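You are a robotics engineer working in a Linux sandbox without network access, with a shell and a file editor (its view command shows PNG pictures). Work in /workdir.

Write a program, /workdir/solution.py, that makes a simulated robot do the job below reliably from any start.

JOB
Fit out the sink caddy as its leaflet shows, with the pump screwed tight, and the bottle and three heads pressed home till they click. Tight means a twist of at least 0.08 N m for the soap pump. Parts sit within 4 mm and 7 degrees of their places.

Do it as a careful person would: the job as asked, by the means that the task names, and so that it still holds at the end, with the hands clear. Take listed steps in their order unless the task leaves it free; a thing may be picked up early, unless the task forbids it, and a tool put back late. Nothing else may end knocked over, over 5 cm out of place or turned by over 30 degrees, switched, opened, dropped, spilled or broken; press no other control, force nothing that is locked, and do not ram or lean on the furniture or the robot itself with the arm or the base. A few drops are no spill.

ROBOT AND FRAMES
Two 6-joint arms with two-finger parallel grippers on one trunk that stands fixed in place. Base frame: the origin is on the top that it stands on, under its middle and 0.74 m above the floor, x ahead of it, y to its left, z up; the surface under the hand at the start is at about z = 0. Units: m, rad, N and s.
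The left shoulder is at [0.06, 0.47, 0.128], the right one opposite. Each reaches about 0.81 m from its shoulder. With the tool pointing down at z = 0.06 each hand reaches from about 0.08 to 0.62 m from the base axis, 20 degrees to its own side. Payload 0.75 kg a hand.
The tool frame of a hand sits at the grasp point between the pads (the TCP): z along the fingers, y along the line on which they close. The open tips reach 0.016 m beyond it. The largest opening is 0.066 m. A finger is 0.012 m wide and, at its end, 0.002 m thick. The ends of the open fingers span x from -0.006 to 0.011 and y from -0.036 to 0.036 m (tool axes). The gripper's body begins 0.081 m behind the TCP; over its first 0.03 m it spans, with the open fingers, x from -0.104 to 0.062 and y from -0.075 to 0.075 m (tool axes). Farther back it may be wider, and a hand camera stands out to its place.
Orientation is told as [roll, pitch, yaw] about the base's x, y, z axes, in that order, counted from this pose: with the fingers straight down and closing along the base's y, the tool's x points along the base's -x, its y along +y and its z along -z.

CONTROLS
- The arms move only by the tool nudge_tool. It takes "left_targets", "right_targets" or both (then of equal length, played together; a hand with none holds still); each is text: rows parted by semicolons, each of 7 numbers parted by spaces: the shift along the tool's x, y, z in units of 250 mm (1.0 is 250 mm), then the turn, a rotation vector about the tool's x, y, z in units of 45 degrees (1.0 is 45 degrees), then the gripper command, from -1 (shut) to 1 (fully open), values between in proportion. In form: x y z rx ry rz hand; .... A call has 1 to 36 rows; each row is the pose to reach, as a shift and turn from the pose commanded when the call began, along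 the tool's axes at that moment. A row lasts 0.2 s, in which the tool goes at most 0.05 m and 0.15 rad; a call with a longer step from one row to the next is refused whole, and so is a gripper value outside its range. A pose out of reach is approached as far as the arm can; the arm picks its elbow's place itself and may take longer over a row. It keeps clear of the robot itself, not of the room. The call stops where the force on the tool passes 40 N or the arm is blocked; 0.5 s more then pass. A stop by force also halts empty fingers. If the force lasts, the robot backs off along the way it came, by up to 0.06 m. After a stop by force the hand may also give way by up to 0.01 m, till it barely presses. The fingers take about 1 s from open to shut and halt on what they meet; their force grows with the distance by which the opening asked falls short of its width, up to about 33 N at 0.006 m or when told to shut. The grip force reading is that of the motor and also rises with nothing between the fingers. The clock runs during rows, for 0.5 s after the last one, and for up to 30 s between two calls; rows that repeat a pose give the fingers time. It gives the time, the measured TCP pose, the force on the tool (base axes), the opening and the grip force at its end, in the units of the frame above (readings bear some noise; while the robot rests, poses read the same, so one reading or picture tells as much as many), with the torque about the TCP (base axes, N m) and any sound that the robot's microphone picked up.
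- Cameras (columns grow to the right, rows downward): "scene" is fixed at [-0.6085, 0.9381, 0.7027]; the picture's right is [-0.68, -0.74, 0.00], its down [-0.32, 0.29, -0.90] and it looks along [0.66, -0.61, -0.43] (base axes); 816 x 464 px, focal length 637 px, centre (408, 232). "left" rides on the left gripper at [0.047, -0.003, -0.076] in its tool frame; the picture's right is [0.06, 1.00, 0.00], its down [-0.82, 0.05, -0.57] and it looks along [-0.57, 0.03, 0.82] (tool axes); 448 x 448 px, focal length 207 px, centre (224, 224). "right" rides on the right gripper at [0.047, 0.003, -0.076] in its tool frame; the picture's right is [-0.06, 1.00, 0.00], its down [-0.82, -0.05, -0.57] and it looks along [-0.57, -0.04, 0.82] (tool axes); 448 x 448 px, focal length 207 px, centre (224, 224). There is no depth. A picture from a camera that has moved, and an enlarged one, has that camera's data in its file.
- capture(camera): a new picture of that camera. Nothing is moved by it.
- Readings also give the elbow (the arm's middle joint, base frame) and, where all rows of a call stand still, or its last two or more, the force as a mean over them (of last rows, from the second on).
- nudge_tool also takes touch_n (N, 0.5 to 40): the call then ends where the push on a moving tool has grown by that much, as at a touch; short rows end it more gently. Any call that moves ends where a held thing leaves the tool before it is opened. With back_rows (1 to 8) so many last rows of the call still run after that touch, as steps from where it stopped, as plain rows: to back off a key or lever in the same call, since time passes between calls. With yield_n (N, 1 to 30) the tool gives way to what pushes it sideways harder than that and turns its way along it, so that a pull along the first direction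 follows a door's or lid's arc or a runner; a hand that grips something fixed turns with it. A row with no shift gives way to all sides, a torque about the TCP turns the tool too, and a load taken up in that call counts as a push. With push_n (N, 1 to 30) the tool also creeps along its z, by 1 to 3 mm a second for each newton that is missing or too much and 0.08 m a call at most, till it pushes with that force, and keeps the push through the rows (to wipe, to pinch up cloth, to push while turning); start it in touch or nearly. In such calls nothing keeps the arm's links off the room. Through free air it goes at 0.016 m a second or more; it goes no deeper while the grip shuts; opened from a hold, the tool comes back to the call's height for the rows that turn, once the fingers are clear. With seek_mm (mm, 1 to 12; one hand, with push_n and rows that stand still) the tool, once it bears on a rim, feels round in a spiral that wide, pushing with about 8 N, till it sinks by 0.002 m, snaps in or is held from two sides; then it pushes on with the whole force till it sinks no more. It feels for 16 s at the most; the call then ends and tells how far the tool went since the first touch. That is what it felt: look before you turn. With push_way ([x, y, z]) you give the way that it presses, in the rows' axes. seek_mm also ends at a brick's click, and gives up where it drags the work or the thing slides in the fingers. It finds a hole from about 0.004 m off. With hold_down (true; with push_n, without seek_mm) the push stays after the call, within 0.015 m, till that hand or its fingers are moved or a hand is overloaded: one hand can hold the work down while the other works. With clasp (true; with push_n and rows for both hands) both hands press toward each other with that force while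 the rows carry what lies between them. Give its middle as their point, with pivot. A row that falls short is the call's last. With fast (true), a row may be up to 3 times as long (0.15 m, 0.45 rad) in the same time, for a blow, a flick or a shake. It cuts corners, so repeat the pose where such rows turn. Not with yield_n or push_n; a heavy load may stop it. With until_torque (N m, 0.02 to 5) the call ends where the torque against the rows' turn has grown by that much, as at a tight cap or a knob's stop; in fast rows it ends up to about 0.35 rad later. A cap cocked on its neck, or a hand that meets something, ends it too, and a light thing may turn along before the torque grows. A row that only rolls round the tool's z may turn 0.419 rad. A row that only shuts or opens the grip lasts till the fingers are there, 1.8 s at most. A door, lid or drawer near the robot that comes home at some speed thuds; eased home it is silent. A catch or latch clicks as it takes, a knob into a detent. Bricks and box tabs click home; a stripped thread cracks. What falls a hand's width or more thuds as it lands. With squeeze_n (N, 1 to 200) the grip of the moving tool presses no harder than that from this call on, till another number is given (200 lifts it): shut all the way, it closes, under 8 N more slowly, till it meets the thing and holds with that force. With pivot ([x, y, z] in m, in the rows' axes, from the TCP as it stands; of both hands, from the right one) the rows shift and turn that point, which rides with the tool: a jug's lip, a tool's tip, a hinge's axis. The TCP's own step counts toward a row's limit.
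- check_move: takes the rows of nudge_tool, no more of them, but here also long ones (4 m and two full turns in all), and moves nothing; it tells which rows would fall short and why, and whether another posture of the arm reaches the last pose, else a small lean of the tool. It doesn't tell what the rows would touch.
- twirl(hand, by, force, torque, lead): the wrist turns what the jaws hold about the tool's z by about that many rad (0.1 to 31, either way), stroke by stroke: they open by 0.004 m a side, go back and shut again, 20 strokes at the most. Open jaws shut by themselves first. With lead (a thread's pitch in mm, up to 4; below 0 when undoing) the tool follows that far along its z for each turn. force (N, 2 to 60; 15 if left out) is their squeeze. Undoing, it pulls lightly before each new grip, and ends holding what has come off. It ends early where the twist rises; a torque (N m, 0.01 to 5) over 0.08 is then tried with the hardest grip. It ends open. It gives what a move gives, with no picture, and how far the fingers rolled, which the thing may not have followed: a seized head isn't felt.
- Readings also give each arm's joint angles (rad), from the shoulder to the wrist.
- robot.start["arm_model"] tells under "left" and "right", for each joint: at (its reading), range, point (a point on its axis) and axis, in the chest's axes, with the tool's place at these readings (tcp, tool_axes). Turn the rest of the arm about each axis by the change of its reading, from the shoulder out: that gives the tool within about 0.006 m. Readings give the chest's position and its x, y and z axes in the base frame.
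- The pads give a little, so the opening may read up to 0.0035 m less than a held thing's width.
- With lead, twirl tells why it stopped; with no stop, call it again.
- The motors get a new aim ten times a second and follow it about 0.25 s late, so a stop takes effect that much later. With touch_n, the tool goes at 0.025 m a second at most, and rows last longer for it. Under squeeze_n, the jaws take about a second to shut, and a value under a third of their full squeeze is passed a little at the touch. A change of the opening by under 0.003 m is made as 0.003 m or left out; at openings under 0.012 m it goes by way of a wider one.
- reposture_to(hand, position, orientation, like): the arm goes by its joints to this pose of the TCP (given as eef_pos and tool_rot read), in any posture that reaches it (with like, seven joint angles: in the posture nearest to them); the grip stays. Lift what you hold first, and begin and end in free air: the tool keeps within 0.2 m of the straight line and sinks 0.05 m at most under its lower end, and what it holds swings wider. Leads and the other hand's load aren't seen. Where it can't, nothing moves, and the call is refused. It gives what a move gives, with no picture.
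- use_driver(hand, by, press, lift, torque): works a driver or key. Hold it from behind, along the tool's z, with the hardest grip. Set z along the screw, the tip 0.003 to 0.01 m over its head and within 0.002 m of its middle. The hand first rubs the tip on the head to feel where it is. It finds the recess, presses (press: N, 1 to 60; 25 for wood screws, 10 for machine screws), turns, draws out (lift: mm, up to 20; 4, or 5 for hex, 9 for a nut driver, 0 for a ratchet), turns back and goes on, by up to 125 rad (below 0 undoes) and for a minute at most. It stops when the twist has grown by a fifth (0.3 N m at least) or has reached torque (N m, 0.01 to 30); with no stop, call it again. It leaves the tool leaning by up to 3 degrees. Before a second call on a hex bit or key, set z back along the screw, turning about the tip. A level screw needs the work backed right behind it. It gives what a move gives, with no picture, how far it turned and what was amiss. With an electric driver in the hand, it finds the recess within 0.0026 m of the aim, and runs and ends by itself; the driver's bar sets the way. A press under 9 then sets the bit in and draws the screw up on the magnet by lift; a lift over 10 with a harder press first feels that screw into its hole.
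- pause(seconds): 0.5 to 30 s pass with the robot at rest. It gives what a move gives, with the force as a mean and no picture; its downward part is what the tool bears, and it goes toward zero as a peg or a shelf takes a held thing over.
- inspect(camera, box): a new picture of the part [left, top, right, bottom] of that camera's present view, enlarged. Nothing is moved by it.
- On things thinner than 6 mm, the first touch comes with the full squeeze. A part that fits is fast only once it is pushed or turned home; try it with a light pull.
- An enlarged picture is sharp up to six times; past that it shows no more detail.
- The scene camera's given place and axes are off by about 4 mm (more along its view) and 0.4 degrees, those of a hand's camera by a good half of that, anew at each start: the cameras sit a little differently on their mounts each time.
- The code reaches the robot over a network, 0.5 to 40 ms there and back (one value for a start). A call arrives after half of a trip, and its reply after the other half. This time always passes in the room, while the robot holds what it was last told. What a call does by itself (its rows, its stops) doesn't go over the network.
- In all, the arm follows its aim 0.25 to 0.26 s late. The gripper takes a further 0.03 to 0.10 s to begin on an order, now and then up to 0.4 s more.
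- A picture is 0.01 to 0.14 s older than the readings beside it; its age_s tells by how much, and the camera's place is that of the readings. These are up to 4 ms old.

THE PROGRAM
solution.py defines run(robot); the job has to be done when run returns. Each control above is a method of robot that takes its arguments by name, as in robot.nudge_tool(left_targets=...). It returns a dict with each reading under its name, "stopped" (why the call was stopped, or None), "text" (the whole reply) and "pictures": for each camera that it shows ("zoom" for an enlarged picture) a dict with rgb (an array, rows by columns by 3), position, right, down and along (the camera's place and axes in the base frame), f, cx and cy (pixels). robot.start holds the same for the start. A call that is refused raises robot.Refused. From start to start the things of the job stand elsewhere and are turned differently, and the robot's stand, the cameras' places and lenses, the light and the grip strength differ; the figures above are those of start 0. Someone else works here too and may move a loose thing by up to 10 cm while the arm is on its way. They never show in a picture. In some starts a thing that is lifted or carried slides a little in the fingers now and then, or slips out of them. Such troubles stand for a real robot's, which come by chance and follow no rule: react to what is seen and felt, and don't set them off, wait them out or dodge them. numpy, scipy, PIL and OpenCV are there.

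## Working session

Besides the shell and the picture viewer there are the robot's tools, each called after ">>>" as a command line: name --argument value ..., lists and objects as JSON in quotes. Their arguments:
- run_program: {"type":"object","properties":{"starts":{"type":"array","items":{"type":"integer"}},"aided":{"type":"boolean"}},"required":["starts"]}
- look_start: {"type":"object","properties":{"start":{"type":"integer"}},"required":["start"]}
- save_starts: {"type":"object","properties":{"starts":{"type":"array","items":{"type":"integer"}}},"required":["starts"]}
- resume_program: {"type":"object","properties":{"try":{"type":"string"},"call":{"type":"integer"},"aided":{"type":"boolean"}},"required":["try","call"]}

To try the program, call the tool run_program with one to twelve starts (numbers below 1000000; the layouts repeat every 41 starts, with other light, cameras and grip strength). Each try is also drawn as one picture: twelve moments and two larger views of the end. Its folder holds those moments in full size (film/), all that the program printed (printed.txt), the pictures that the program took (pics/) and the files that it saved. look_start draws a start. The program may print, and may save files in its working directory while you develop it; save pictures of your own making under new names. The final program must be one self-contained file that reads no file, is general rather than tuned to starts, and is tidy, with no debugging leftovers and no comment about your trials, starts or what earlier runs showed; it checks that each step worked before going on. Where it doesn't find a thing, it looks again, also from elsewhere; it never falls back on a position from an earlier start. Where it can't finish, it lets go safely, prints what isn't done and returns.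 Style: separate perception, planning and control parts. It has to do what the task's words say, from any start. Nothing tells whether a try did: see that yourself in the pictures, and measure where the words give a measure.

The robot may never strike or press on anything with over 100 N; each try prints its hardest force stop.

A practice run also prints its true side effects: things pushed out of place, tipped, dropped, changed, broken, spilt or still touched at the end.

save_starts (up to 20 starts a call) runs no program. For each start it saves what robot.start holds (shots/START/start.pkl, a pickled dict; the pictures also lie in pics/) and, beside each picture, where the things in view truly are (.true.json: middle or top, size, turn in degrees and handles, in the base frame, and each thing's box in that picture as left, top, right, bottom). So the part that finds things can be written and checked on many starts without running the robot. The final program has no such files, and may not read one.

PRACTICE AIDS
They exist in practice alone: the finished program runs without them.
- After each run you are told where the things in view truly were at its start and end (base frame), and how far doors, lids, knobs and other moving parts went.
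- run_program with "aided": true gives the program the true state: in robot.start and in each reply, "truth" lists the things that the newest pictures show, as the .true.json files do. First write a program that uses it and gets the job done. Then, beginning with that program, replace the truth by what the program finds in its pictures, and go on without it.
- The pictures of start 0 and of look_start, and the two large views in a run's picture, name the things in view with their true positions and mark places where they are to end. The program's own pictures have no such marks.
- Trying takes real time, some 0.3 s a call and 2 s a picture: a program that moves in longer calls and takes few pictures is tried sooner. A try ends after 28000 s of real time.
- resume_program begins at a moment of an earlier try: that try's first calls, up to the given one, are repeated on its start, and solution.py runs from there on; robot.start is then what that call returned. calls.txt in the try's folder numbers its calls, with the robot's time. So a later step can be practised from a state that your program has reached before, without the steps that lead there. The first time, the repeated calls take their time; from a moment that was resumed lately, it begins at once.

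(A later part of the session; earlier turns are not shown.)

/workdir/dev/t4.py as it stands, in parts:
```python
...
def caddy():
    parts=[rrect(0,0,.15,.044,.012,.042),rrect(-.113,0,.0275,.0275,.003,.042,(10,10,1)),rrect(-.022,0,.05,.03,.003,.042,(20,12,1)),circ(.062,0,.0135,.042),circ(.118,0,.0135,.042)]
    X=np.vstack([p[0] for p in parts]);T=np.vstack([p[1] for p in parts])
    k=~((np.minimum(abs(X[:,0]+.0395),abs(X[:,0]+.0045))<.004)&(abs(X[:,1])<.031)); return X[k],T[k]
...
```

View /workdir/dev/m.png

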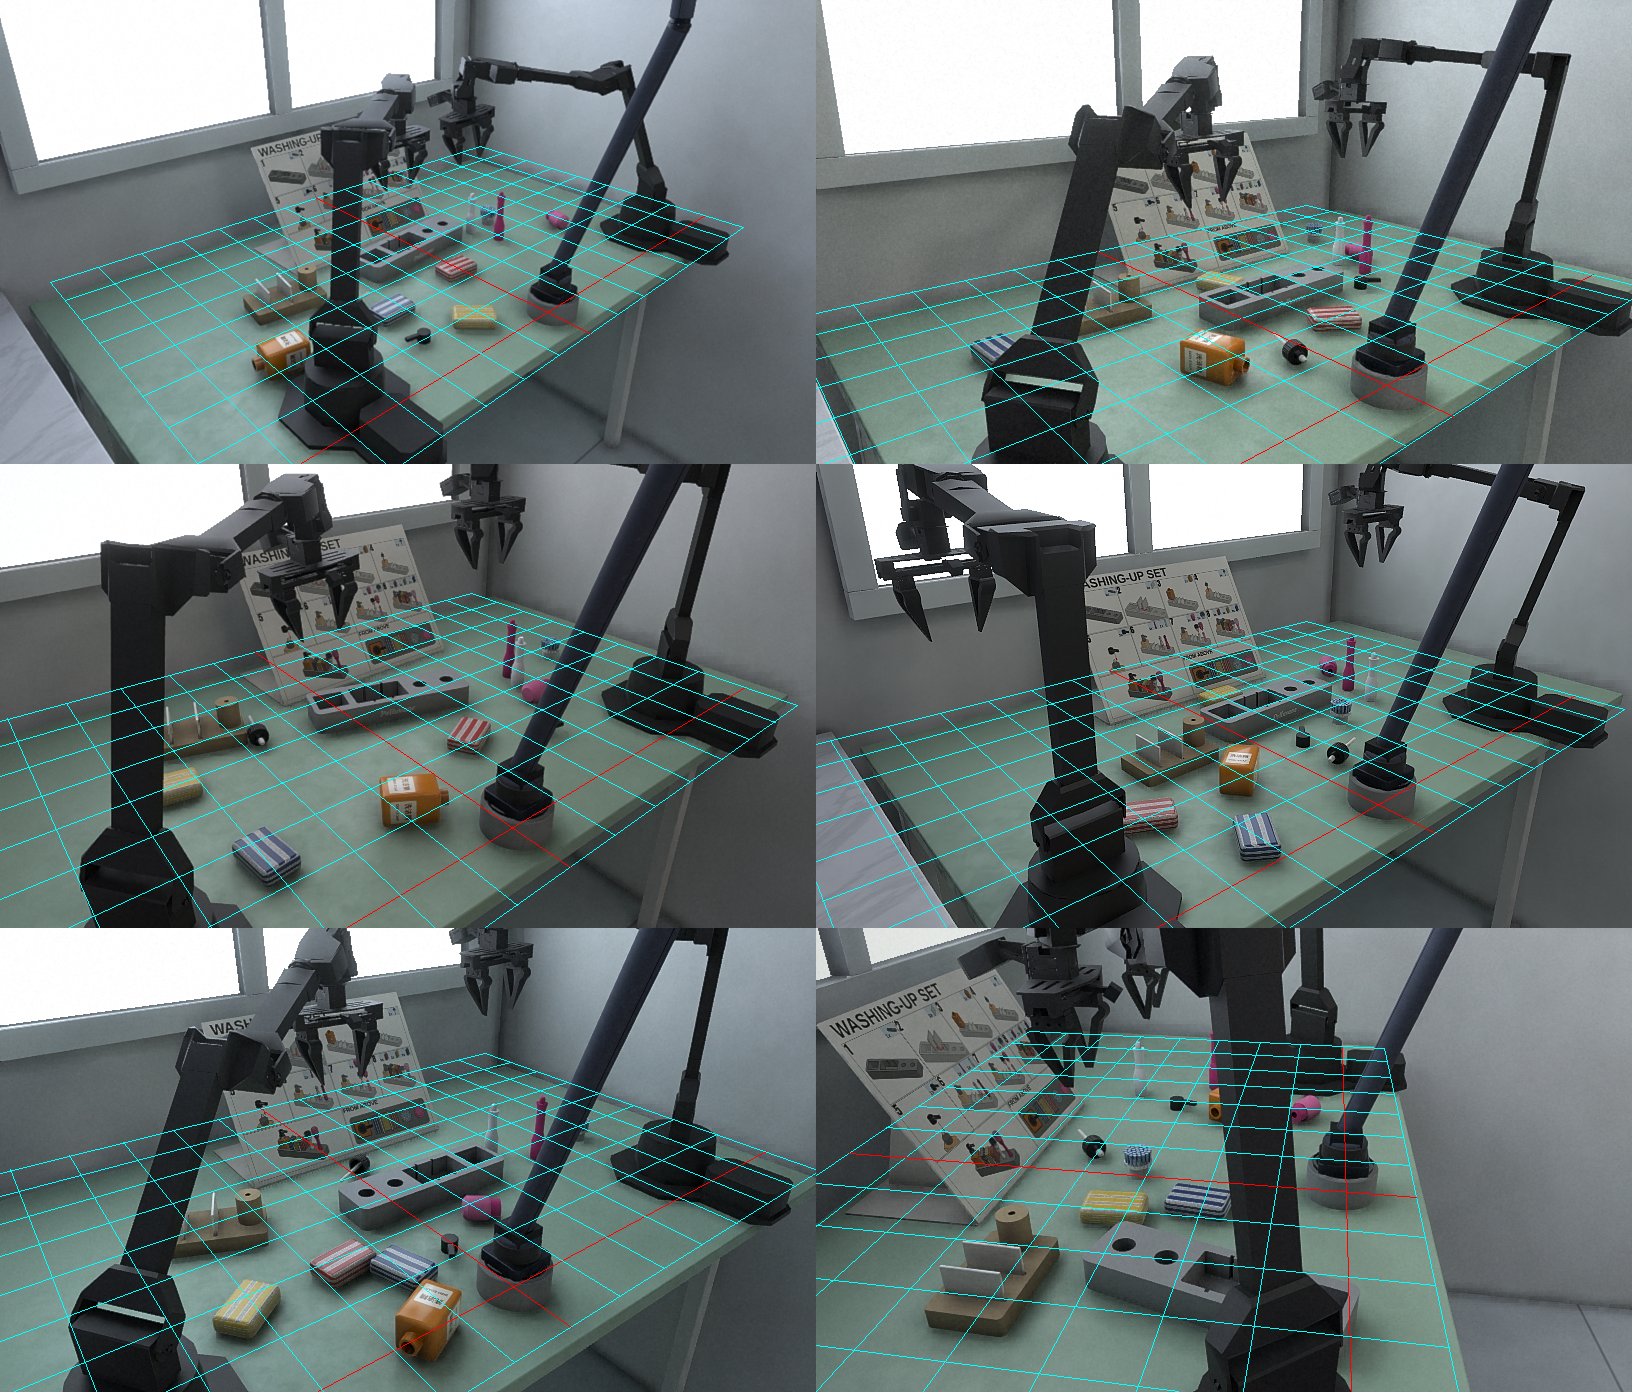

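```bash
cd /workdir
mkdir -p dev/src; cat > dev/src/00_head.py <<'E'
"""Fits out the sink caddy in the order of its leaflet.

Perception fits known shapes to the edges in the pictures and calibrates both arms on the caddy.
Planning chooses hands, grasps, regrasps and free paths. Control carries them out and checks them.
Poses are 4 x 4 matrices in the base frame (m, rad); shapes are given in mm.
"""
import itertools
from dataclasses import dataclass, field
from functools import cached_property

import cv2
import numpy as np
from scipy.optimize import least_squares
from scipy.spatial import ConvexHull

MM = 0.001
DEG = np.pi / 180
UP = np.array([0.0, 0.0, 1.0])
SIDES = ("left", "right")


class Trouble(Exception):
    """A step did not work as planned; the caller looks again and decides what to do."""


# ======================================================================================
# Geometry
# ======================================================================================

def pose(rotation=None, position=(0, 0, 0)):
    T = np.eye(4)
    if rotation is not None:
        T[:3, :3] = rotation
    T[:3, 3] = position
    return T


def shift(x=0.0, y=0.0, z=0.0):
    return pose(None, (x, y, z))


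def spin(axis, angle):
    """The pose (or stack of poses) that turns by angle about coordinate axis 0, 1 or 2."""
    angle = np.asarray(angle, float)
    T = np.zeros(angle.shape + (4, 4))
    i, j = (axis + 1) % 3, (axis + 2) % 3
    T[..., 3, 3] = T[..., axis, axis] = 1
    T[..., i, i] = T[..., j, j] = np.cos(angle)
    T[..., j, i] = np.sin(angle)
    T[..., i, j] = -np.sin(angle)
    return T


def inverse(T):
    return np.linalg.inv(T)


def apply(T, points):
    """Points carried by a pose, or by each of a stack of poses."""
    points = np.asarray(points, float)
    if points.ndim == 1:
        return T[..., :3, :3] @ points + T[..., :3, 3]
    return points @ np.swapaxes(T[..., :3, :3], -1, -2) + T[..., None, :3, 3]


def rotation_of(vector):
    return cv2.Rodrigues(np.array(vector, float))[0]


def vector_of(rotation):
    half = 0.5 * np.array([rotation[2, 1] - rotation[1, 2], rotation[0, 2] - rotation[2, 0],
                           rotation[1, 0] - rotation[0, 1]])
    sine, cosine = length(half), (np.trace(rotation) - 1) / 2
    if cosine < -0.99:
        return cv2.Rodrigues(np.ascontiguousarray(rotation))[0].ravel()
    return half * (np.arctan2(sine, cosine) / sine if sine > 1e-9 else 1.0)


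def nudged(T, twist):
    """T shifted by twist[:3] and turned about its own origin by twist[3:] (base axes)."""
    return pose(rotation_of(twist[3:]) @ T[:3, :3], T[:3, 3] + twist[:3])


def twist_between(A, B):
    return np.r_[B[:3, 3] - A[:3, 3], vector_of(B[:3, :3] @ A[:3, :3].T)]


def raised(T, height):
    return shift(z=height) @ T


def length(v):
    return np.sqrt(np.sum(np.square(v), axis=-1))


def unit(v):
    return v / np.maximum(length(v), 1e-12)[..., None]


def angle_between(a, b):
    return np.arccos(np.clip(np.sum(unit(a) * unit(b), axis=-1), -1, 1))


DOWNWARD = spin(1, np.pi)


def ring(z, half_x, half_y=None, radius=None, count=48):
    """Corner points of a level rounded rectangle; a circle if only half_x is given."""
    half_y = half_x if half_y is None else half_y
    radius = min(half_x, half_y) if radius is None else radius
    angle = (np.arange(count) + 0.5) * 2 * np.pi / count
    c, s = np.cos(angle), np.sin(angle)
    reach = radius / np.cos(np.pi / max(count, 24))
    return np.c_[np.sign(c) * (half_x - radius) + reach * c,
                 np.sign(s) * (half_y - radius) + reach * s, np.full(count, z)]


def loft(*rings, at=np.eye(4)):
    """A convex piece through rings (the arguments of ring), as a function of the fineness."""
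    return lambda count: apply(at, np.vstack([ring(*r, count=count) for r in rings]))


def rounded(low, high, half_x, half_y, corner, edge, at=np.eye(4)):
    """A box with rounded upright corners and rounded top and bottom edges."""
    rings = []
    for angle in np.arange(4) * 30 * DEG:
        inset, rise = edge * (1 - np.sin(angle)), edge * (1 - np.cos(angle))
        size = (half_x - inset, half_y - inset, max(corner - inset, 0.05))
        rings += [(low + rise, *size), (high - rise, *size)]
    return loft(*rings, at=at)


def corners(*points):
    """A convex piece given by its corner points."""
    return lambda count: np.array(points, float)


def box(x, y, z):
    return corners(*itertools.product(x, y, z))


class Solids:
    """Convex pieces, each as the planes that bound it and a ball around it."""

    def __init__(self, planes, sizes, centres, radii):
        self.planes, self.sizes, self.centres, self.radii = planes, sizes, centres, radii

    @classmethod
    def around(cls, clouds):
        planes = [np.unique(ConvexHull(c).equations.round(6) + 0.0, axis=0) for c in clouds]
        centres = np.array([(c.min(0) + c.max(0)) / 2 for c in clouds])
        radii = np.array([length(c - m).max() for c, m in zip(clouds, centres)])
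        return cls(np.vstack(planes), np.array([len(p) for p in planes]), centres, radii)

    @classmethod
    def joined(cls, groups):
        names = ("planes", "sizes", "centres", "radii")
        return cls(*(np.concatenate([getattr(g, name) for g in groups]) for name in names))

    def placed(self, T, grow=0.0):
        planes = self.planes @ inverse(T) - [0, 0, 0, grow]
        return Solids(planes, self.sizes, apply(T, self.centres), self.radii + max(2 * grow, 0))

    def pieces(self):
        return np.split(self.planes, np.cumsum(self.sizes)[:-1])

    def distance(self, points):
        """A lower bound of each point's distance from each piece; negative inside."""
        side = points @ self.planes[:, :3].T + self.planes[:, 3]
        return np.maximum.reduceat(side, np.cumsum(self.sizes) - self.sizes, axis=-1)

    def hide(self, points, eye):
        """Which of the points cannot be seen from eye."""
        hidden = np.zeros(len(points), bool)
        rays = points - eye
        to_centre = self.centres - eye
        along = np.clip(rays @ to_centre.T / np.sum(rays * rays, 1)[:, None], 0, 1)
        near = np.sum(to_centre ** 2, 1) - along * (2 * rays @ to_centre.T) \
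            + along ** 2 * np.sum(rays * rays, 1)[:, None] < self.radii ** 2
        ends = np.cumsum(self.sizes)
        for k in np.flatnonzero(near.any(0)):
            rows = np.flatnonzero(near[:, k] & ~hidden)
            planes = self.planes[ends[k] - self.sizes[k]:ends[k]]
            at_point = points[rows] @ planes[:, :3].T + planes[:, 3]
            at_eye = planes[:, :3] @ eye + planes[:, 3]
            if at_eye.max() < 0:
                continue
            cross = at_point / (at_point - at_eye + 1e-12)
            enter = np.where(at_point > 0, np.where(at_eye > 0, 2.0, cross), 0.0).max(1)
            leave = np.where((at_point <= 0) & (at_eye > 0), cross, 1.0).min(1)
            hidden[rows] = enter < leave
        return hidden


class Shape:
    """A rigid thing: convex pieces, and closed lines (marks) on its upward faces."""

    def __init__(self, pieces, marks=()):
        self.pieces, self.marks = pieces, marks

    @cached_property
    def clouds(self):
        return [piece(16) * MM for piece in self.pieces]

    @cached_property
    def solids(self):
        return Solids.around(self.clouds)

    @cached_property
    def points(self):
        return np.vstack(self.clouds)

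    @cached_property
    def centre(self):
        return (self.points.min(0) + self.points.max(0)) / 2

    @cached_property
    def radius(self):
        return length(self.points - self.centre).max()

    def skin(self, spacing):
        """Points about this far apart all over the surface, and the normals there."""
        points, normals = [], []
        for cloud in self.clouds:
            hull = ConvexHull(cloud)
            for triangle, plane in zip(cloud[hull.simplices], hull.equations):
                steps = int(length(triangle - np.roll(triangle, 1, 0)).max() / spacing * 1.5) + 1
                i, j = np.triu_indices(steps + 1)
                points.append(np.c_[i, j - i, steps - j] / steps @ triangle)
                normals.append(np.tile(plane[:3], (len(i), 1)))
        points, normals = np.vstack(points), np.vstack(normals)
        outside = self.solids.distance(points + 0.3 * MM * normals).min(1) > 0
        points, normals = points[outside], normals[outside]
        order = np.argsort(-length(points - self.centre))
        keep = order[np.unique(np.round(points[order] / spacing), axis=0, return_index=True)[1]]
        return points[keep], normals[keep]

    @cached_property
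    def edges(self):
        """Samples on all edges: point, direction, the normals of both faces, sharpness and the
        spacing up to which the sample is used. Any leading part is an even choice."""
        fine = [piece(48) * MM for piece in self.pieces]
        solids = Solids.around(fine)
        lines = []
        for k, cloud in enumerate(fine):
            hull = ConvexHull(cloud)
            normals = hull.equations[:, :3]
            face, corner = np.nonzero(hull.neighbors > np.arange(len(normals))[:, None])
            other = hull.neighbors[face, corner]
            bend = angle_between(normals[face], normals[other])
            ends = [cloud[hull.simplices[face, (corner + i) % 3]] for i in (1, 2)]
            lines.append(np.c_[ends[0], ends[1], normals[face], normals[other], bend > 40 * DEG,
                               np.full(len(bend), k)][bend > DEG])
        for mark in self.marks:
            rest = np.tile([0, 0, 1, 0, 0, 1, 1, -1], (len(mark), 1))
            lines.append(np.c_[mark * MM, np.roll(mark, -1, 0) * MM, rest])
        lines = np.vstack(lines)
        span = length(lines[:, 3:6] - lines[:, :3])
        counts = np.ceil(span / (1.5 * MM)).astype(int)
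        index = np.repeat(np.arange(len(lines)), counts)
        share = np.concatenate([(np.arange(n) + 0.5) / n for n in counts])
        lines = lines[index]
        run = lines[:, 3:6] - lines[:, :3]
        points = lines[:, :3] + share[:, None] * run
        buried = (solids.distance(points) < 0.05 * MM) & (np.arange(len(fine)) != lines[:, 13:])
        spacing = (span / counts)[index] / ((np.arange(len(index)) * 0.618034 + 0.3) % 1 + 1e-6)
        order = np.argsort(-spacing)
        order = order[~buried.any(1)[order] | (lines[order, 13] < 0)]
        return (points[order], unit(run[order]), lines[order, 6:9], lines[order, 9:12],
                lines[order, 12] > 0, spacing[order])

    @cached_property
    def core(self):
        return self.solids.placed(np.eye(4), -0.25 * MM)

    def outline(self, T, eye, spacing):
        """Points and directions (own frame) of the edges that show from eye when it stands at T."""
        eye = apply(inverse(T), eye)
        count = np.searchsorted(-self.edges[5], -spacing)
        points, ways, first, second, sharp, _ = (a[:count] for a in self.edges)
        sight = eye - points
        front, back = np.sum(first * sight, 1) > 0, np.sum(second * sight, 1) > 0
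        keep = np.flatnonzero((front != back) | (sharp & front))
        keep = keep[np.abs(np.sum(unit(sight[keep]) * ways[keep], 1)) < 0.93]
        keep = keep[~self.core.hide(points[keep], eye)]
        return points[keep], ways[keep]
E
cat > dev/src/10_shapes.py <<'E'


# ======================================================================================
# The things of the job and the robot's own shape. A part's z is up when it is fitted.
# ======================================================================================

RIM = 42 * MM
BOTTLE_X, SLOT_X, PAD_X, HOLE_X = -113, (-39.5, -4.5), (-57, -22, 13), (62, 118)


def pad_well():
    """The rim of the pads' well with the notches for the dividers."""
    line = ring(42, 50, 30, 3, count=16) + [-22, 0, 0]
    notches = np.array([[x + dx, y, 42] for x in SLOT_X[::-1]
                        for dx, y in ((2.3, 30), (2.3, 35), (-2.3, 35), (-2.3, 30))])
    return np.vstack([line[:4], notches, line[4:12], notches[::-1] * [1, -1, 1], line[12:]])


def handle(top):
    return Shape([loft((0, 11.5), (2, 13), (42, 13), (56, 8.5)), loft((56, 8.5), (top - 22, 8.5)),
                  loft((top - 22, 8.5), (top - 12, 10)),
                  loft((top - 12, 4.5), (top - 3, 4.5), (top, 2.5))])


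CADDY = Shape([loft((0, 150, 44, 12), (42, 150, 44, 12))],
              [ring(42, 27.5, 27.5, 3, count=16) + [BOTTLE_X, 0, 0], pad_well()]
              + [ring(42, 13.5) + [x, 0, 0] for x in HOLE_X])
BLOCK = Shape([loft((0, 75, 44, 6), (30, 75, 44, 6)), loft((30, 19), (68, 19), at=shift(45))],
              [ring(68, 3.5) + [45, 0, 0]])
LEAFLET = Shape([corners(*[(x, y, z) for x in (-210, 210)
                           for y, z in ((-96, 2), (-93, 0), (38, 265), (41, 263))]),
                 box((-210, 210), (-93, 96), (0, 2))])
DIVIDER = Shape([rounded(0, 56, 2, 34.5, 1.5, 1.5)])
BOTTLE = Shape([rounded(0, 82, 27, 27, 5, 5), loft((82, 12), (96, 12))], [ring(96, 8.5)])
PUMP = Shape([loft((0, 1), (4, 3), (66, 3)), loft((66, 17), (82, 17), (84, 15)),
              loft((84, 8.5), (92, 8.5)), loft((92, 4.5), (101, 4.5), (104, 2.5))])
PUMP_HEAD = Shape([loft((0, 13), (21, 13)), rounded(12, 20, 14, 5.5, 1, 1, at=shift(26))])
DISH_HANDLE, CUP_HANDLE = handle(107), handle(127)
DISH_HEAD = Shape([loft((0, 14), (20, 14)), loft((20, 21), (25, 21)), loft((25, 18), (43, 20))])
CUP_HEAD = Shape([loft((0, 14), (18, 14)), loft((18, 17), (21, 20), (56, 20), (60, 16))])
PAD = Shape([rounded(-13, 13, 42.5, 28, 8, 4, at=shift(z=42.5) @ spin(1, np.pi / 2))])

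FINGER = Shape([corners((-6, 0, 16), (6, 0, 16), (-6, 2, 16), (6, 2, 16), (-22, 8, -50),
                        (28, 8, -50), (-22, 26, -50), (28, 26, -50), (-22, 8, -68), (20, 8, -68),
                        (-22, 26, -68), (20, 26, -68))])
PALM = Shape([box((-20, 20), (-75, 75), (-95, -68)), box((-35, 20), (-18, 18), (-178, -95)),
              box((38, 62), (-10, 10), (-92, -74)), box((-120, -35), (-22, 22), (-142, -95))])
E
cat > dev/src/20_kinematics.py <<'E'


class Kinematics:
    """One arm's geometry: a waist, two links in an upright plane and a three-axis wrist.
    base, offsets and mount hold what calibration finds; they start out as the robot tells."""

    def __init__(self, side, start):
        model = start["arm_model"][side]
        points, angles = np.array(model["point"]), model["at"]
        self.sign = np.sign(model["axis"][0][2])
        self.limits = np.delete(model["range"], 2, axis=0).T
        self.shoulder = points[1] + start["chest position"]
        upper = points[3] - points[1]
        self.upper, self.fore = length(upper), length(points[5] - points[3])
        self.hand = length(np.array(model["tcp"]) - points[5])
        self.crook = np.arctan2(length(upper[:2]), upper[2]) - angles[1]
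        self.told_base = pose(None, self.shoulder)
        self.told_mount = inverse(read_pose(start, side)) @ camera_pose(start["pictures"][side])
        self.set_errors(np.zeros(18))

    def set_errors(self, errors):
        self.errors = errors
        self.base, self.offsets = nudged(self.told_base, errors[:6]), errors[6:12]
        self.mount = nudged(self.told_mount, errors[12:])

    def chain(self, base, q):
        q, s = np.moveaxis(np.asarray(q), -1, 0), self.sign
        upper = base @ spin(2, s * q[0]) @ spin(1, q[1] + self.crook)
        fore = upper @ shift(z=self.upper) @ spin(1, q[2] - self.crook)
        wrist = fore @ shift(z=self.fore) @ spin(2, s * q[3]) @ spin(1, q[4])
        return upper, fore, wrist, wrist @ spin(2, s * q[5]) @ shift(z=self.hand)

    def links(self, q):
        """True frames of upper arm, forearm, wrist and tool at these joint readings."""
        return self.chain(self.base, q + self.offsets)

    def tool(self, q):
        return self.links(q)[3]

    def told_tool(self, q):
        """The tool's pose as the robot itself reckons it."""
        return self.chain(self.told_base, q)[3]

    def jacobian(self, q, point=None):
        upper, fore, wrist, tool = self.links(q)
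        point = tool[:3, 3] if point is None else point
        axes = np.array([self.sign * self.base[:3, 2], upper[:3, 1], upper[:3, 1],
                         self.sign * fore[:3, 2], wrist[:3, 1], self.sign * tool[:3, 2]])
        origins = np.array([link[:3, 3] for link in (upper, upper, fore, fore, wrist, wrist)])
        return np.vstack([np.cross(axes, point - origins).T, axes.T])

    def solve(self, T):
        """Joint readings that truly bring the tool to T (a pose or a stack), and how much room
        (rad) is left to the nearest limit or singular posture; negative if out of reach."""
        T = inverse(self.base) @ T
        wrist = T[..., :3, 3] - self.hand * T[..., :3, 2]
        heading = np.arctan2(wrist[..., 1], wrist[..., 0])
        cosine = (length(wrist) ** 2 - self.upper ** 2 - self.fore ** 2) / (2 * self.upper * self.fore)
        bend = np.arccos(np.clip(cosine, -1, 1))
        out = length(wrist[..., :2])
        lean = np.arctan2(out, wrist[..., 2]) \
            - np.arctan2(self.fore * np.sin(bend), self.upper + self.fore * np.cos(bend))
        M = spin(1, -lean - bend) @ spin(2, -heading) @ T
        s = self.sign
        q = np.stack([s * heading, lean - self.crook, bend + self.crook,
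                      s * np.arctan2(M[..., 1, 2], M[..., 0, 2]), np.arccos(np.clip(M[..., 2, 2], -1, 1)),
                      s * np.arctan2(M[..., 2, 1], -M[..., 2, 0])], -1) - self.offsets
        room = np.minimum(q - self.limits[0], self.limits[1] - q).min(-1)
        awkward = np.minimum.reduce([bend - 0.2, q[..., 4] - 0.25, 2.3 - np.abs(q[..., 3]),
                                     2.0 - np.abs(heading), 5 * (out - 0.12)])
        return q, np.minimum(room, awkward)

    def joints(self, reading, side):
        """The joint readings, refined with the finer reading of the tool's pose."""
        q = np.delete(reading[side + "_joint angles"], 2)
        miss = twist_between(self.told_tool(q), read_pose(reading, side))
        weights = np.array([1e4, 1e4, 1e4, 2e3, 2e3, 2e3])
        J = self.jacobian(q) * weights[:, None]
        return q + np.linalg.solve(J.T @ J + np.eye(6) * 3e5, J.T @ (miss * weights))


def read_pose(reading, side):
    roll, pitch, yaw = reading[side + "_tool_rot"]
    return shift(*reading[side + "_eef_pos"]) @ spin(2, yaw) @ spin(1, pitch) @ spin(0, roll) @ DOWNWARD


def camera_pose(picture):
    u, _, v = np.linalg.svd(np.c_[picture["right"], picture["down"], picture["along"]])
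    return pose(u @ v, picture["position"])


def finger_poses(tool, gap):
    """Frames of both fingers; the second is the mirror image of the first."""
    return tool @ shift(y=gap / 2), tool @ np.diag([1.0, -1, 1, 1]) @ shift(y=gap / 2)


UPPER_ARM = Shape([box((-45, 30), (-35, 35), (0, 330))])
FOREARM = Shape([box((-28, 28), (-35, 35), (-30, 325))])
FOOT = Shape([loft((-128, 100), (-118, 100)), loft((-118, 72), (-70, 72)), loft((-70, 55), (30, 55))])
POLE = Shape([loft((0, 48), (95, 45)), corners(*[(x + dx, y, z) for x, z in ((0, 90), (-190, 650))
                                                 for dx in (-25, 25) for y in (-25, 25)])])


def arm_solids(kinematics, q, gap):
    """What one arm hides from the cameras."""
    upper, fore, _, tool = kinematics.links(q)
    groups = [FINGER.solids.placed(T, 0.7 * MM) for T in finger_poses(tool, gap)]
    groups += [shape.solids.placed(T, 2 * MM) for shape, T in
               ((PALM, tool), (UPPER_ARM, upper), (FOREARM, fore), (FOOT, kinematics.base))]
    return Solids.joined(groups)
E
cat > dev/src/30_vision.py <<'E'


# ======================================================================================
# Perception: pictures, edges and the fitting of shapes
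# ======================================================================================

@dataclass(eq=False)
class Station:
    """A camera standing still, with the state of the robot at that time."""
    camera: str
    joints: dict
    gaps: dict
    pose: np.ndarray = None
    robot: Solids = None


class View:
    """One picture, plain or enlarged, from a station."""

    def __init__(self, station, picture):
        self.station = station
        self.rgb = np.ascontiguousarray(picture["rgb"][..., :3])
        self.focal = picture["f"]
        self.centre = np.array([picture["cx"], picture["cy"]]) - 0.5
        self.size = np.array(self.rgb.shape[1::-1])

    @property
    def eye(self):
        return self.station.pose[:3, 3]

    def project(self, points, camera=None):
        """Pixel places and depths of points in the base frame."""
        camera = self.station.pose if camera is None else camera
        local = (points - camera[:3, 3]) @ camera[:3, :3]
        depth = np.maximum(local[..., 2], 1e-4)
        return self.centre + self.focal * local[..., :2] / depth[..., None], depth

    def rays(self, pixels):
        local = np.c_[(pixels - self.centre) / self.focal, np.ones(len(pixels))]
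        return local @ self.station.pose[:3, :3].T

    def holds(self, pixels, border=3):
        return np.all((pixels >= border) & (pixels <= self.size - 1 - border), axis=-1)

    def shows(self, points, blockers=()):
        """Which points are in the picture and hidden neither by the robot nor by the blockers."""
        seen = self.holds(self.project(points)[0])
        for solids in (self.station.robot, *blockers):
            seen[seen] = ~solids.hide(points[seen], self.eye)
        return seen

    def pixel_size(self, point):
        return self.project(point)[1] / self.focal

    def contrast(self, blur):
        """Brightness and two colour differences, smoothed."""
        mix = np.array([[0.3, 0.45, 0.25], [0.9, -0.9, 0], [-0.35, -0.35, 0.7]], np.float32)
        return cv2.GaussianBlur(cv2.transform(self.rgb.astype(np.float32), mix), (0, 0), blur)

    def grain(self, blur):
        """Direction of the edges as (cos, sin) of its double angle, spread over blur pixels."""
        image = self.contrast(max(0.8, blur / 3))
        gx, gy = (cv2.Sobel(image, -1, *d, scale=1 / 8) for d in ((1, 0), (0, 1)))
        xx, yy, xy = (cv2.transform(a * b, np.ones((1, 3))) for a, b in ((gx, gx), (gy, gy), (gx, gy)))
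        power = xx + yy
        scale = 1 / (0.3 * power + 0.7 * cv2.dilate(power, np.ones((3, 3))) + 5)
        return cv2.GaussianBlur(np.dstack([(yy - xx) * scale, -2 * xy * scale]), (0, 0), blur) \
            * max(1.0, min(blur, 3.0))


def lookup(image, pixels, border=cv2.BORDER_CONSTANT):
    """The image's values at pixel places of any array shape."""
    places = pixels.astype(np.float32).reshape(-1, pixels.shape[-2], 2)
    values = [cv2.remap(image, places[i:i + 30000], None, cv2.INTER_LINEAR, borderMode=border)
              for i in range(0, len(places), 30000)]
    return np.concatenate(values).reshape(pixels.shape[:-1] + image.shape[2:])


def edges_near(view, pixels, normals, reach):
    """Up to three edges across each pixel within reach (px): their offsets and merits."""
    step = np.maximum(0.5, reach / 14)
    typical = float(np.median(step))
    stride = max(1.0, typical)
    across = np.arange(-16, 17) * step[:, None]
    sideways = normals[:, None, ::-1] * [-1, 1] * (np.arange(-2, 3) * stride)[:, None]
    places = pixels[:, None, None] + sideways[:, :, None] + (across[..., None] * normals[:, None])[:, None]
    patch = lookup(view.contrast(max(0.7, 0.7 * typical)), places, cv2.BORDER_REPLICATE)
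    profile = patch.mean(1)
    slope = length(profile[:, 2:] - profile[:, :-2]) / (2 * step[:, None])
    skew = length(patch[:, 3:].mean(1) - patch[:, :2].mean(1))[:, 1:-1] / (3 * stride)
    before, here, after = slope[:, :-2], slope[:, 1:-1], slope[:, 2:]
    strength = np.where((here > before) & (here >= after), (here - 1.5 * skew[:, 1:-1]) * stride, 0)
    best = np.argsort(-strength, 1)[:, :3]
    before, here, after, strength = (np.take_along_axis(a, best, 1) for a in (before, here, after, strength))
    peak = 0.5 * (before - after) / np.minimum(before - 2 * here + after, -1e-6)
    strength = np.maximum(strength - 0.8, 0)
    merit = strength / (0.5 * strength + 0.5 * strength[:, :1] + 2.0)
    return (best - 14 + np.clip(peak, -0.5, 0.5)) * step[:, None], merit


def certainty(shift_doubt, turn_doubt, axes=np.eye(3)):
    """The information matrix of a pose with these standard deviations along and about axes."""
    frame = np.kron(np.eye(2), axes)
    doubts = np.r_[np.ones(3) * shift_doubt, np.ones(3) * turn_doubt]
    return frame @ np.diag(doubts ** -2.0) @ frame.T


def on_table(shift_doubt, turn_doubt):
    return certainty((shift_doubt, shift_doubt, 0.02 * MM), (1e-4, 1e-4, turn_doubt))


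@dataclass(eq=False)
class Guess:
    """A shape's pose while it is being fitted. prior tells how sure the first pose is, for
    shifts of the pivot (own frame) and turns about it. Fitting fills in the rest."""
    shape: Shape
    pose: np.ndarray
    prior: np.ndarray
    pivot: np.ndarray = None
    support: float = 0.0
    seen: float = 0.0
    doubt: np.ndarray = None

    def __post_init__(self):
        self.pivot = self.shape.centre if self.pivot is None else np.asarray(self.pivot, float)

    @property
    def frame(self):
        return self.pose @ shift(*self.pivot)

    def spread(self, point):
        """The largest standard deviation of a point (own frame) in any direction."""
        lever = np.c_[np.eye(3), np.cross(np.eye(3), self.pose[:3, :3] @ (point - self.pivot)).T]
        return np.sqrt(np.linalg.eigvalsh(lever @ self.doubt @ lever.T)[-1])


class Match:
    """The edges of one guess in one view, each with the picture's edges near it."""

    def __init__(self, guess, view, blockers, reach):
        self.guess, self.view = guess, view
        self.spacing = max(2 * MM, 3 * view.pixel_size(guess.frame[:3, 3]), guess.shape.radius / 45)
        points, ways = guess.shape.outline(guess.pose, view.eye, self.spacing)
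        seen = view.shows(apply(guess.pose, points), blockers)
        self.points, ways = points[seen], ways[seen]
        if len(self.points):
            self.pixels, depth = view.project(apply(guess.pose, self.points))
            ahead = view.project(apply(guess.pose, self.points + 1e-4 * ways))[0]
            self.normals = unit(ahead - self.pixels)[:, ::-1] * [-1, 1]
            self.scale = depth / view.focal
            self.offsets, self.merits = edges_near(view, self.pixels, self.normals, reach / self.scale)

    def pull(self, width):
        """Per sample: the miss (m), how well it is matched, its standard deviation, the point
        and the direction in which moving the point changes the miss."""
        camera = self.view.station.pose
        points = apply(self.guess.pose, self.points)
        pixels = self.view.project(points)[0]
        misses = (self.offsets - np.sum((pixels - self.pixels) * self.normals, 1)[:, None]) \
            * self.scale[:, None]
        noise = np.hypot(0.45 * self.scale, 0.25 * MM)
        weights = self.merits * np.exp(-0.5 * (misses / np.maximum(width, 1.2 * noise)[:, None]) ** 2)
        total = weights.sum(1)
        depthwise = -np.sum(self.normals * (pixels - self.view.centre), 1) / self.view.focal
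        return (np.sum(weights * misses, 1) / (total + 1e-9), total / (total + 0.12),
                np.maximum(noise, width), points, np.c_[self.normals, depthwise] @ camera[:3, :3].T)


def fit(guesses, views, reaches, blockers=(), loose=None):
    """Moves the guesses, and the stations in loose (station: prior), till the edges agree.
    Each of the reaches is one round with edges sought that far. Returns, per loose station,
    the information that the pictures gave about it."""
    loose = loose or {}
    slots = {item: slice(6 * i, 6 * i + 6) for i, item in enumerate([*guesses, *loose])}
    priors = {**{g: g.prior for g in guesses}, **loose}
    frame = lambda item: item.pose if item in loose else item.frame
    origins = {item: frame(item) for item in slots}
    for reach in reaches:
        solids = {g: g.shape.solids.placed(g.pose, 0.7 * MM) for g in guesses}
        matches = [Match(g, view, [*blockers, *(solids[o] for o in guesses if o is not g)], reach)
                   for g in guesses for view in views]
        matches = [m for m in matches if len(m.points)]
        for width in reach * np.array([0.5, 0.4, 0.3, 0.25, 0.2]):
            evidence, push = np.zeros((6 * len(slots),) * 2), np.zeros(6 * len(slots))
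            for match in matches:
                miss, matched, noise, points, ways = match.pull(width)
                J = np.zeros((len(miss), len(push)))
                for item, sign in ((match.guess, 1), (match.view.station, -1)):
                    if item in slots:
                        J[:, slots[item]] = sign * np.c_[ways, np.cross(points - frame(item)[:3, 3], ways)]
                weighted = J.T * (0.3 * matched / noise ** 2)
                evidence += weighted @ J
                push += weighted @ miss
            total = evidence.copy()
            for item, slot in slots.items():
                total[slot, slot] += priors[item]
                push[slot] -= priors[item] @ twist_between(origins[item], frame(item))
            step = np.linalg.solve(total, push)
            for item, slot in slots.items():
                moved = nudged(frame(item), step[slot])
                item.pose = moved if item in loose else moved @ shift(*-item.pivot)
    doubt = np.linalg.inv(total)
    for g in guesses:
        marks = [(m.pull(0.5 * MM)[1], m.spacing) for m in matches if m.guess is g]
        g.seen = sum(len(a) * spacing for a, spacing in marks)
        g.support = sum(np.sum(a > 0.5) * spacing for a, spacing in marks) / max(g.seen, 1e-9)
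        g.doubt = doubt[slots[g], slots[g]]
    return {station: evidence[slots[station], slots[station]] for station in loose}


def edge_agreement(view, grain, points, ways, moves):
    """For each of the moves (poses) the summed agreement of the moved edges with the picture's."""
    pixels = view.project(apply(moves, points))[0]
    run = view.project(points + 1e-4 * ways)[0] - view.project(points)[0]
    angle = 2 * np.arctan2(run[:, 1], run[:, 0])
    found = lookup(grain, pixels)
    return np.minimum(found[..., 0] * np.cos(angle) + found[..., 1] * np.sin(angle), 0.7).sum(-1)
E
cat > dev/build.py <<'E'
import glob,sys,re
def source(final=False,extra=(),upto='99'):
    out=[]
    for f in [f for f in sorted(glob.glob('/workdir/dev/src/*.py')) if f.split('/')[-1][:2]<=upto]+list(extra):
        for l in open(f):
            if final and l.rstrip().endswith('#DEV'): continue
            out.append(l)
    return ''.join(out)
if __name__=='__main__':
    a=sys.argv[1:]
    if a==['final']: s=source(True)
    else: s=source(False,['/workdir/dev/devtools.py']+a)
    open('/workdir/solution.py','w').write(s); open('/workdir/dev/sol.py','w').write(source(False,['/workdir/dev/devtools.py']))
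    compile(s,'solution.py','exec'); print(len(s.splitlines()),'lines')
E
cat > dev/devtools.py <<'E'


# ---- dev only ----
import pickle, time, os, sys, glob, json
np.set_printoptions(suppress=True, precision=2, linewidth=200)


class Log:
    def __init__(s, robot):
        s.robot = robot; s.start = robot.start; s.Refused = robot.Refused; s.n = 0; s.log = []; s.keep('start', {}, robot.start, 0)

    def keep(s, name, kw, r, dt):
        r = dict(r); r['pictures'] = {c: {k: v for k, v in p.items() if k != 'rgb'} for c, p in r.get('pictures', {}).items()}
        s.log.append((s.n, name, kw, r, dt))

    def __getattr__(s, name):
        def f(**kw):
            t = time.time(); r = getattr(s.robot, name)(**kw); s.n += 1; s.keep(name, kw, r, time.time() - t); return r
        return f

    def save(s):
        pickle.dump(s.log, open('log.pkl', 'wb'))


def overlay(view, items, scale=2, blockers=(), robot=False, crop=None):
    im = cv2.resize(view.rgb[..., ::-1], None, fx=scale, fy=scale, interpolation=cv2.INTER_CUBIC)
    for k, (shape, T) in enumerate(items):
        pts = apply(T, shape.outline(T, view.eye, max(1 * MM, 5 / scale * view.pixel_size(T[:3, 3])))[0])
        if not len(pts): continue
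        seen = view.shows(pts, blockers) if not robot else np.ones(len(pts), bool)
        for u, s in zip(view.project(pts)[0], seen):
            if view.holds(u, 0): cv2.circle(im, tuple(((u + .5) * scale * 16 - 8).astype(int)), 14, (0, 0, 255) if s else (255, 128, 0), -1, cv2.LINE_AA, 4)
    return im
E
python3 dev/build.py && cd dev && python3 -c "
import time
from sol import *
for n in 'CADDY BLOCK LEAFLET DIVIDER BOTTLE PUMP PUMP_HEAD DISH_HANDLE DISH_HEAD CUP_HEAD PAD'.split():
    s=globals()[n];t=time.time();e=s.edges;t1=time.time();o=s.outline(np.eye(4),np.array([.2,.1,.3]),.002);print(n,len(e[0]),len(o[0]),s.solids.sizes,round(t1-t,3),round(time.time()-t1,4),len(s.skin(.008)[0]))
"
```

```text
693 lines
CADDY 3032 974 [18] 0.006 0.0019 1242
BLOCK 3020 490 [18 18] 0.006 0.0018 658
LEAFLET 2702 964 [6 6] 0.005 0.0016 4666
DIVIDER 3100 130 [114] 0.011 0.0022 72
BOTTLE 4816 251 [114  18] 0.031 0.003 326
PUMP 4080 220 [34 34 18 34] 0.017 0.003 87
PUMP_HEAD 1964 117 [ 18 114] 0.012 0.0024 84
DISH_HANDLE 4080 164 [50 18 18 34] 0.017 0.0026 163
DISH_HEAD 1872 172 [18 18 18] 0.007 0.0017 136
CUP_HEAD 2592 197 [18 50] 0.008 0.0019 167
PAD 2752 156 [114] 0.01 0.0022 266
```

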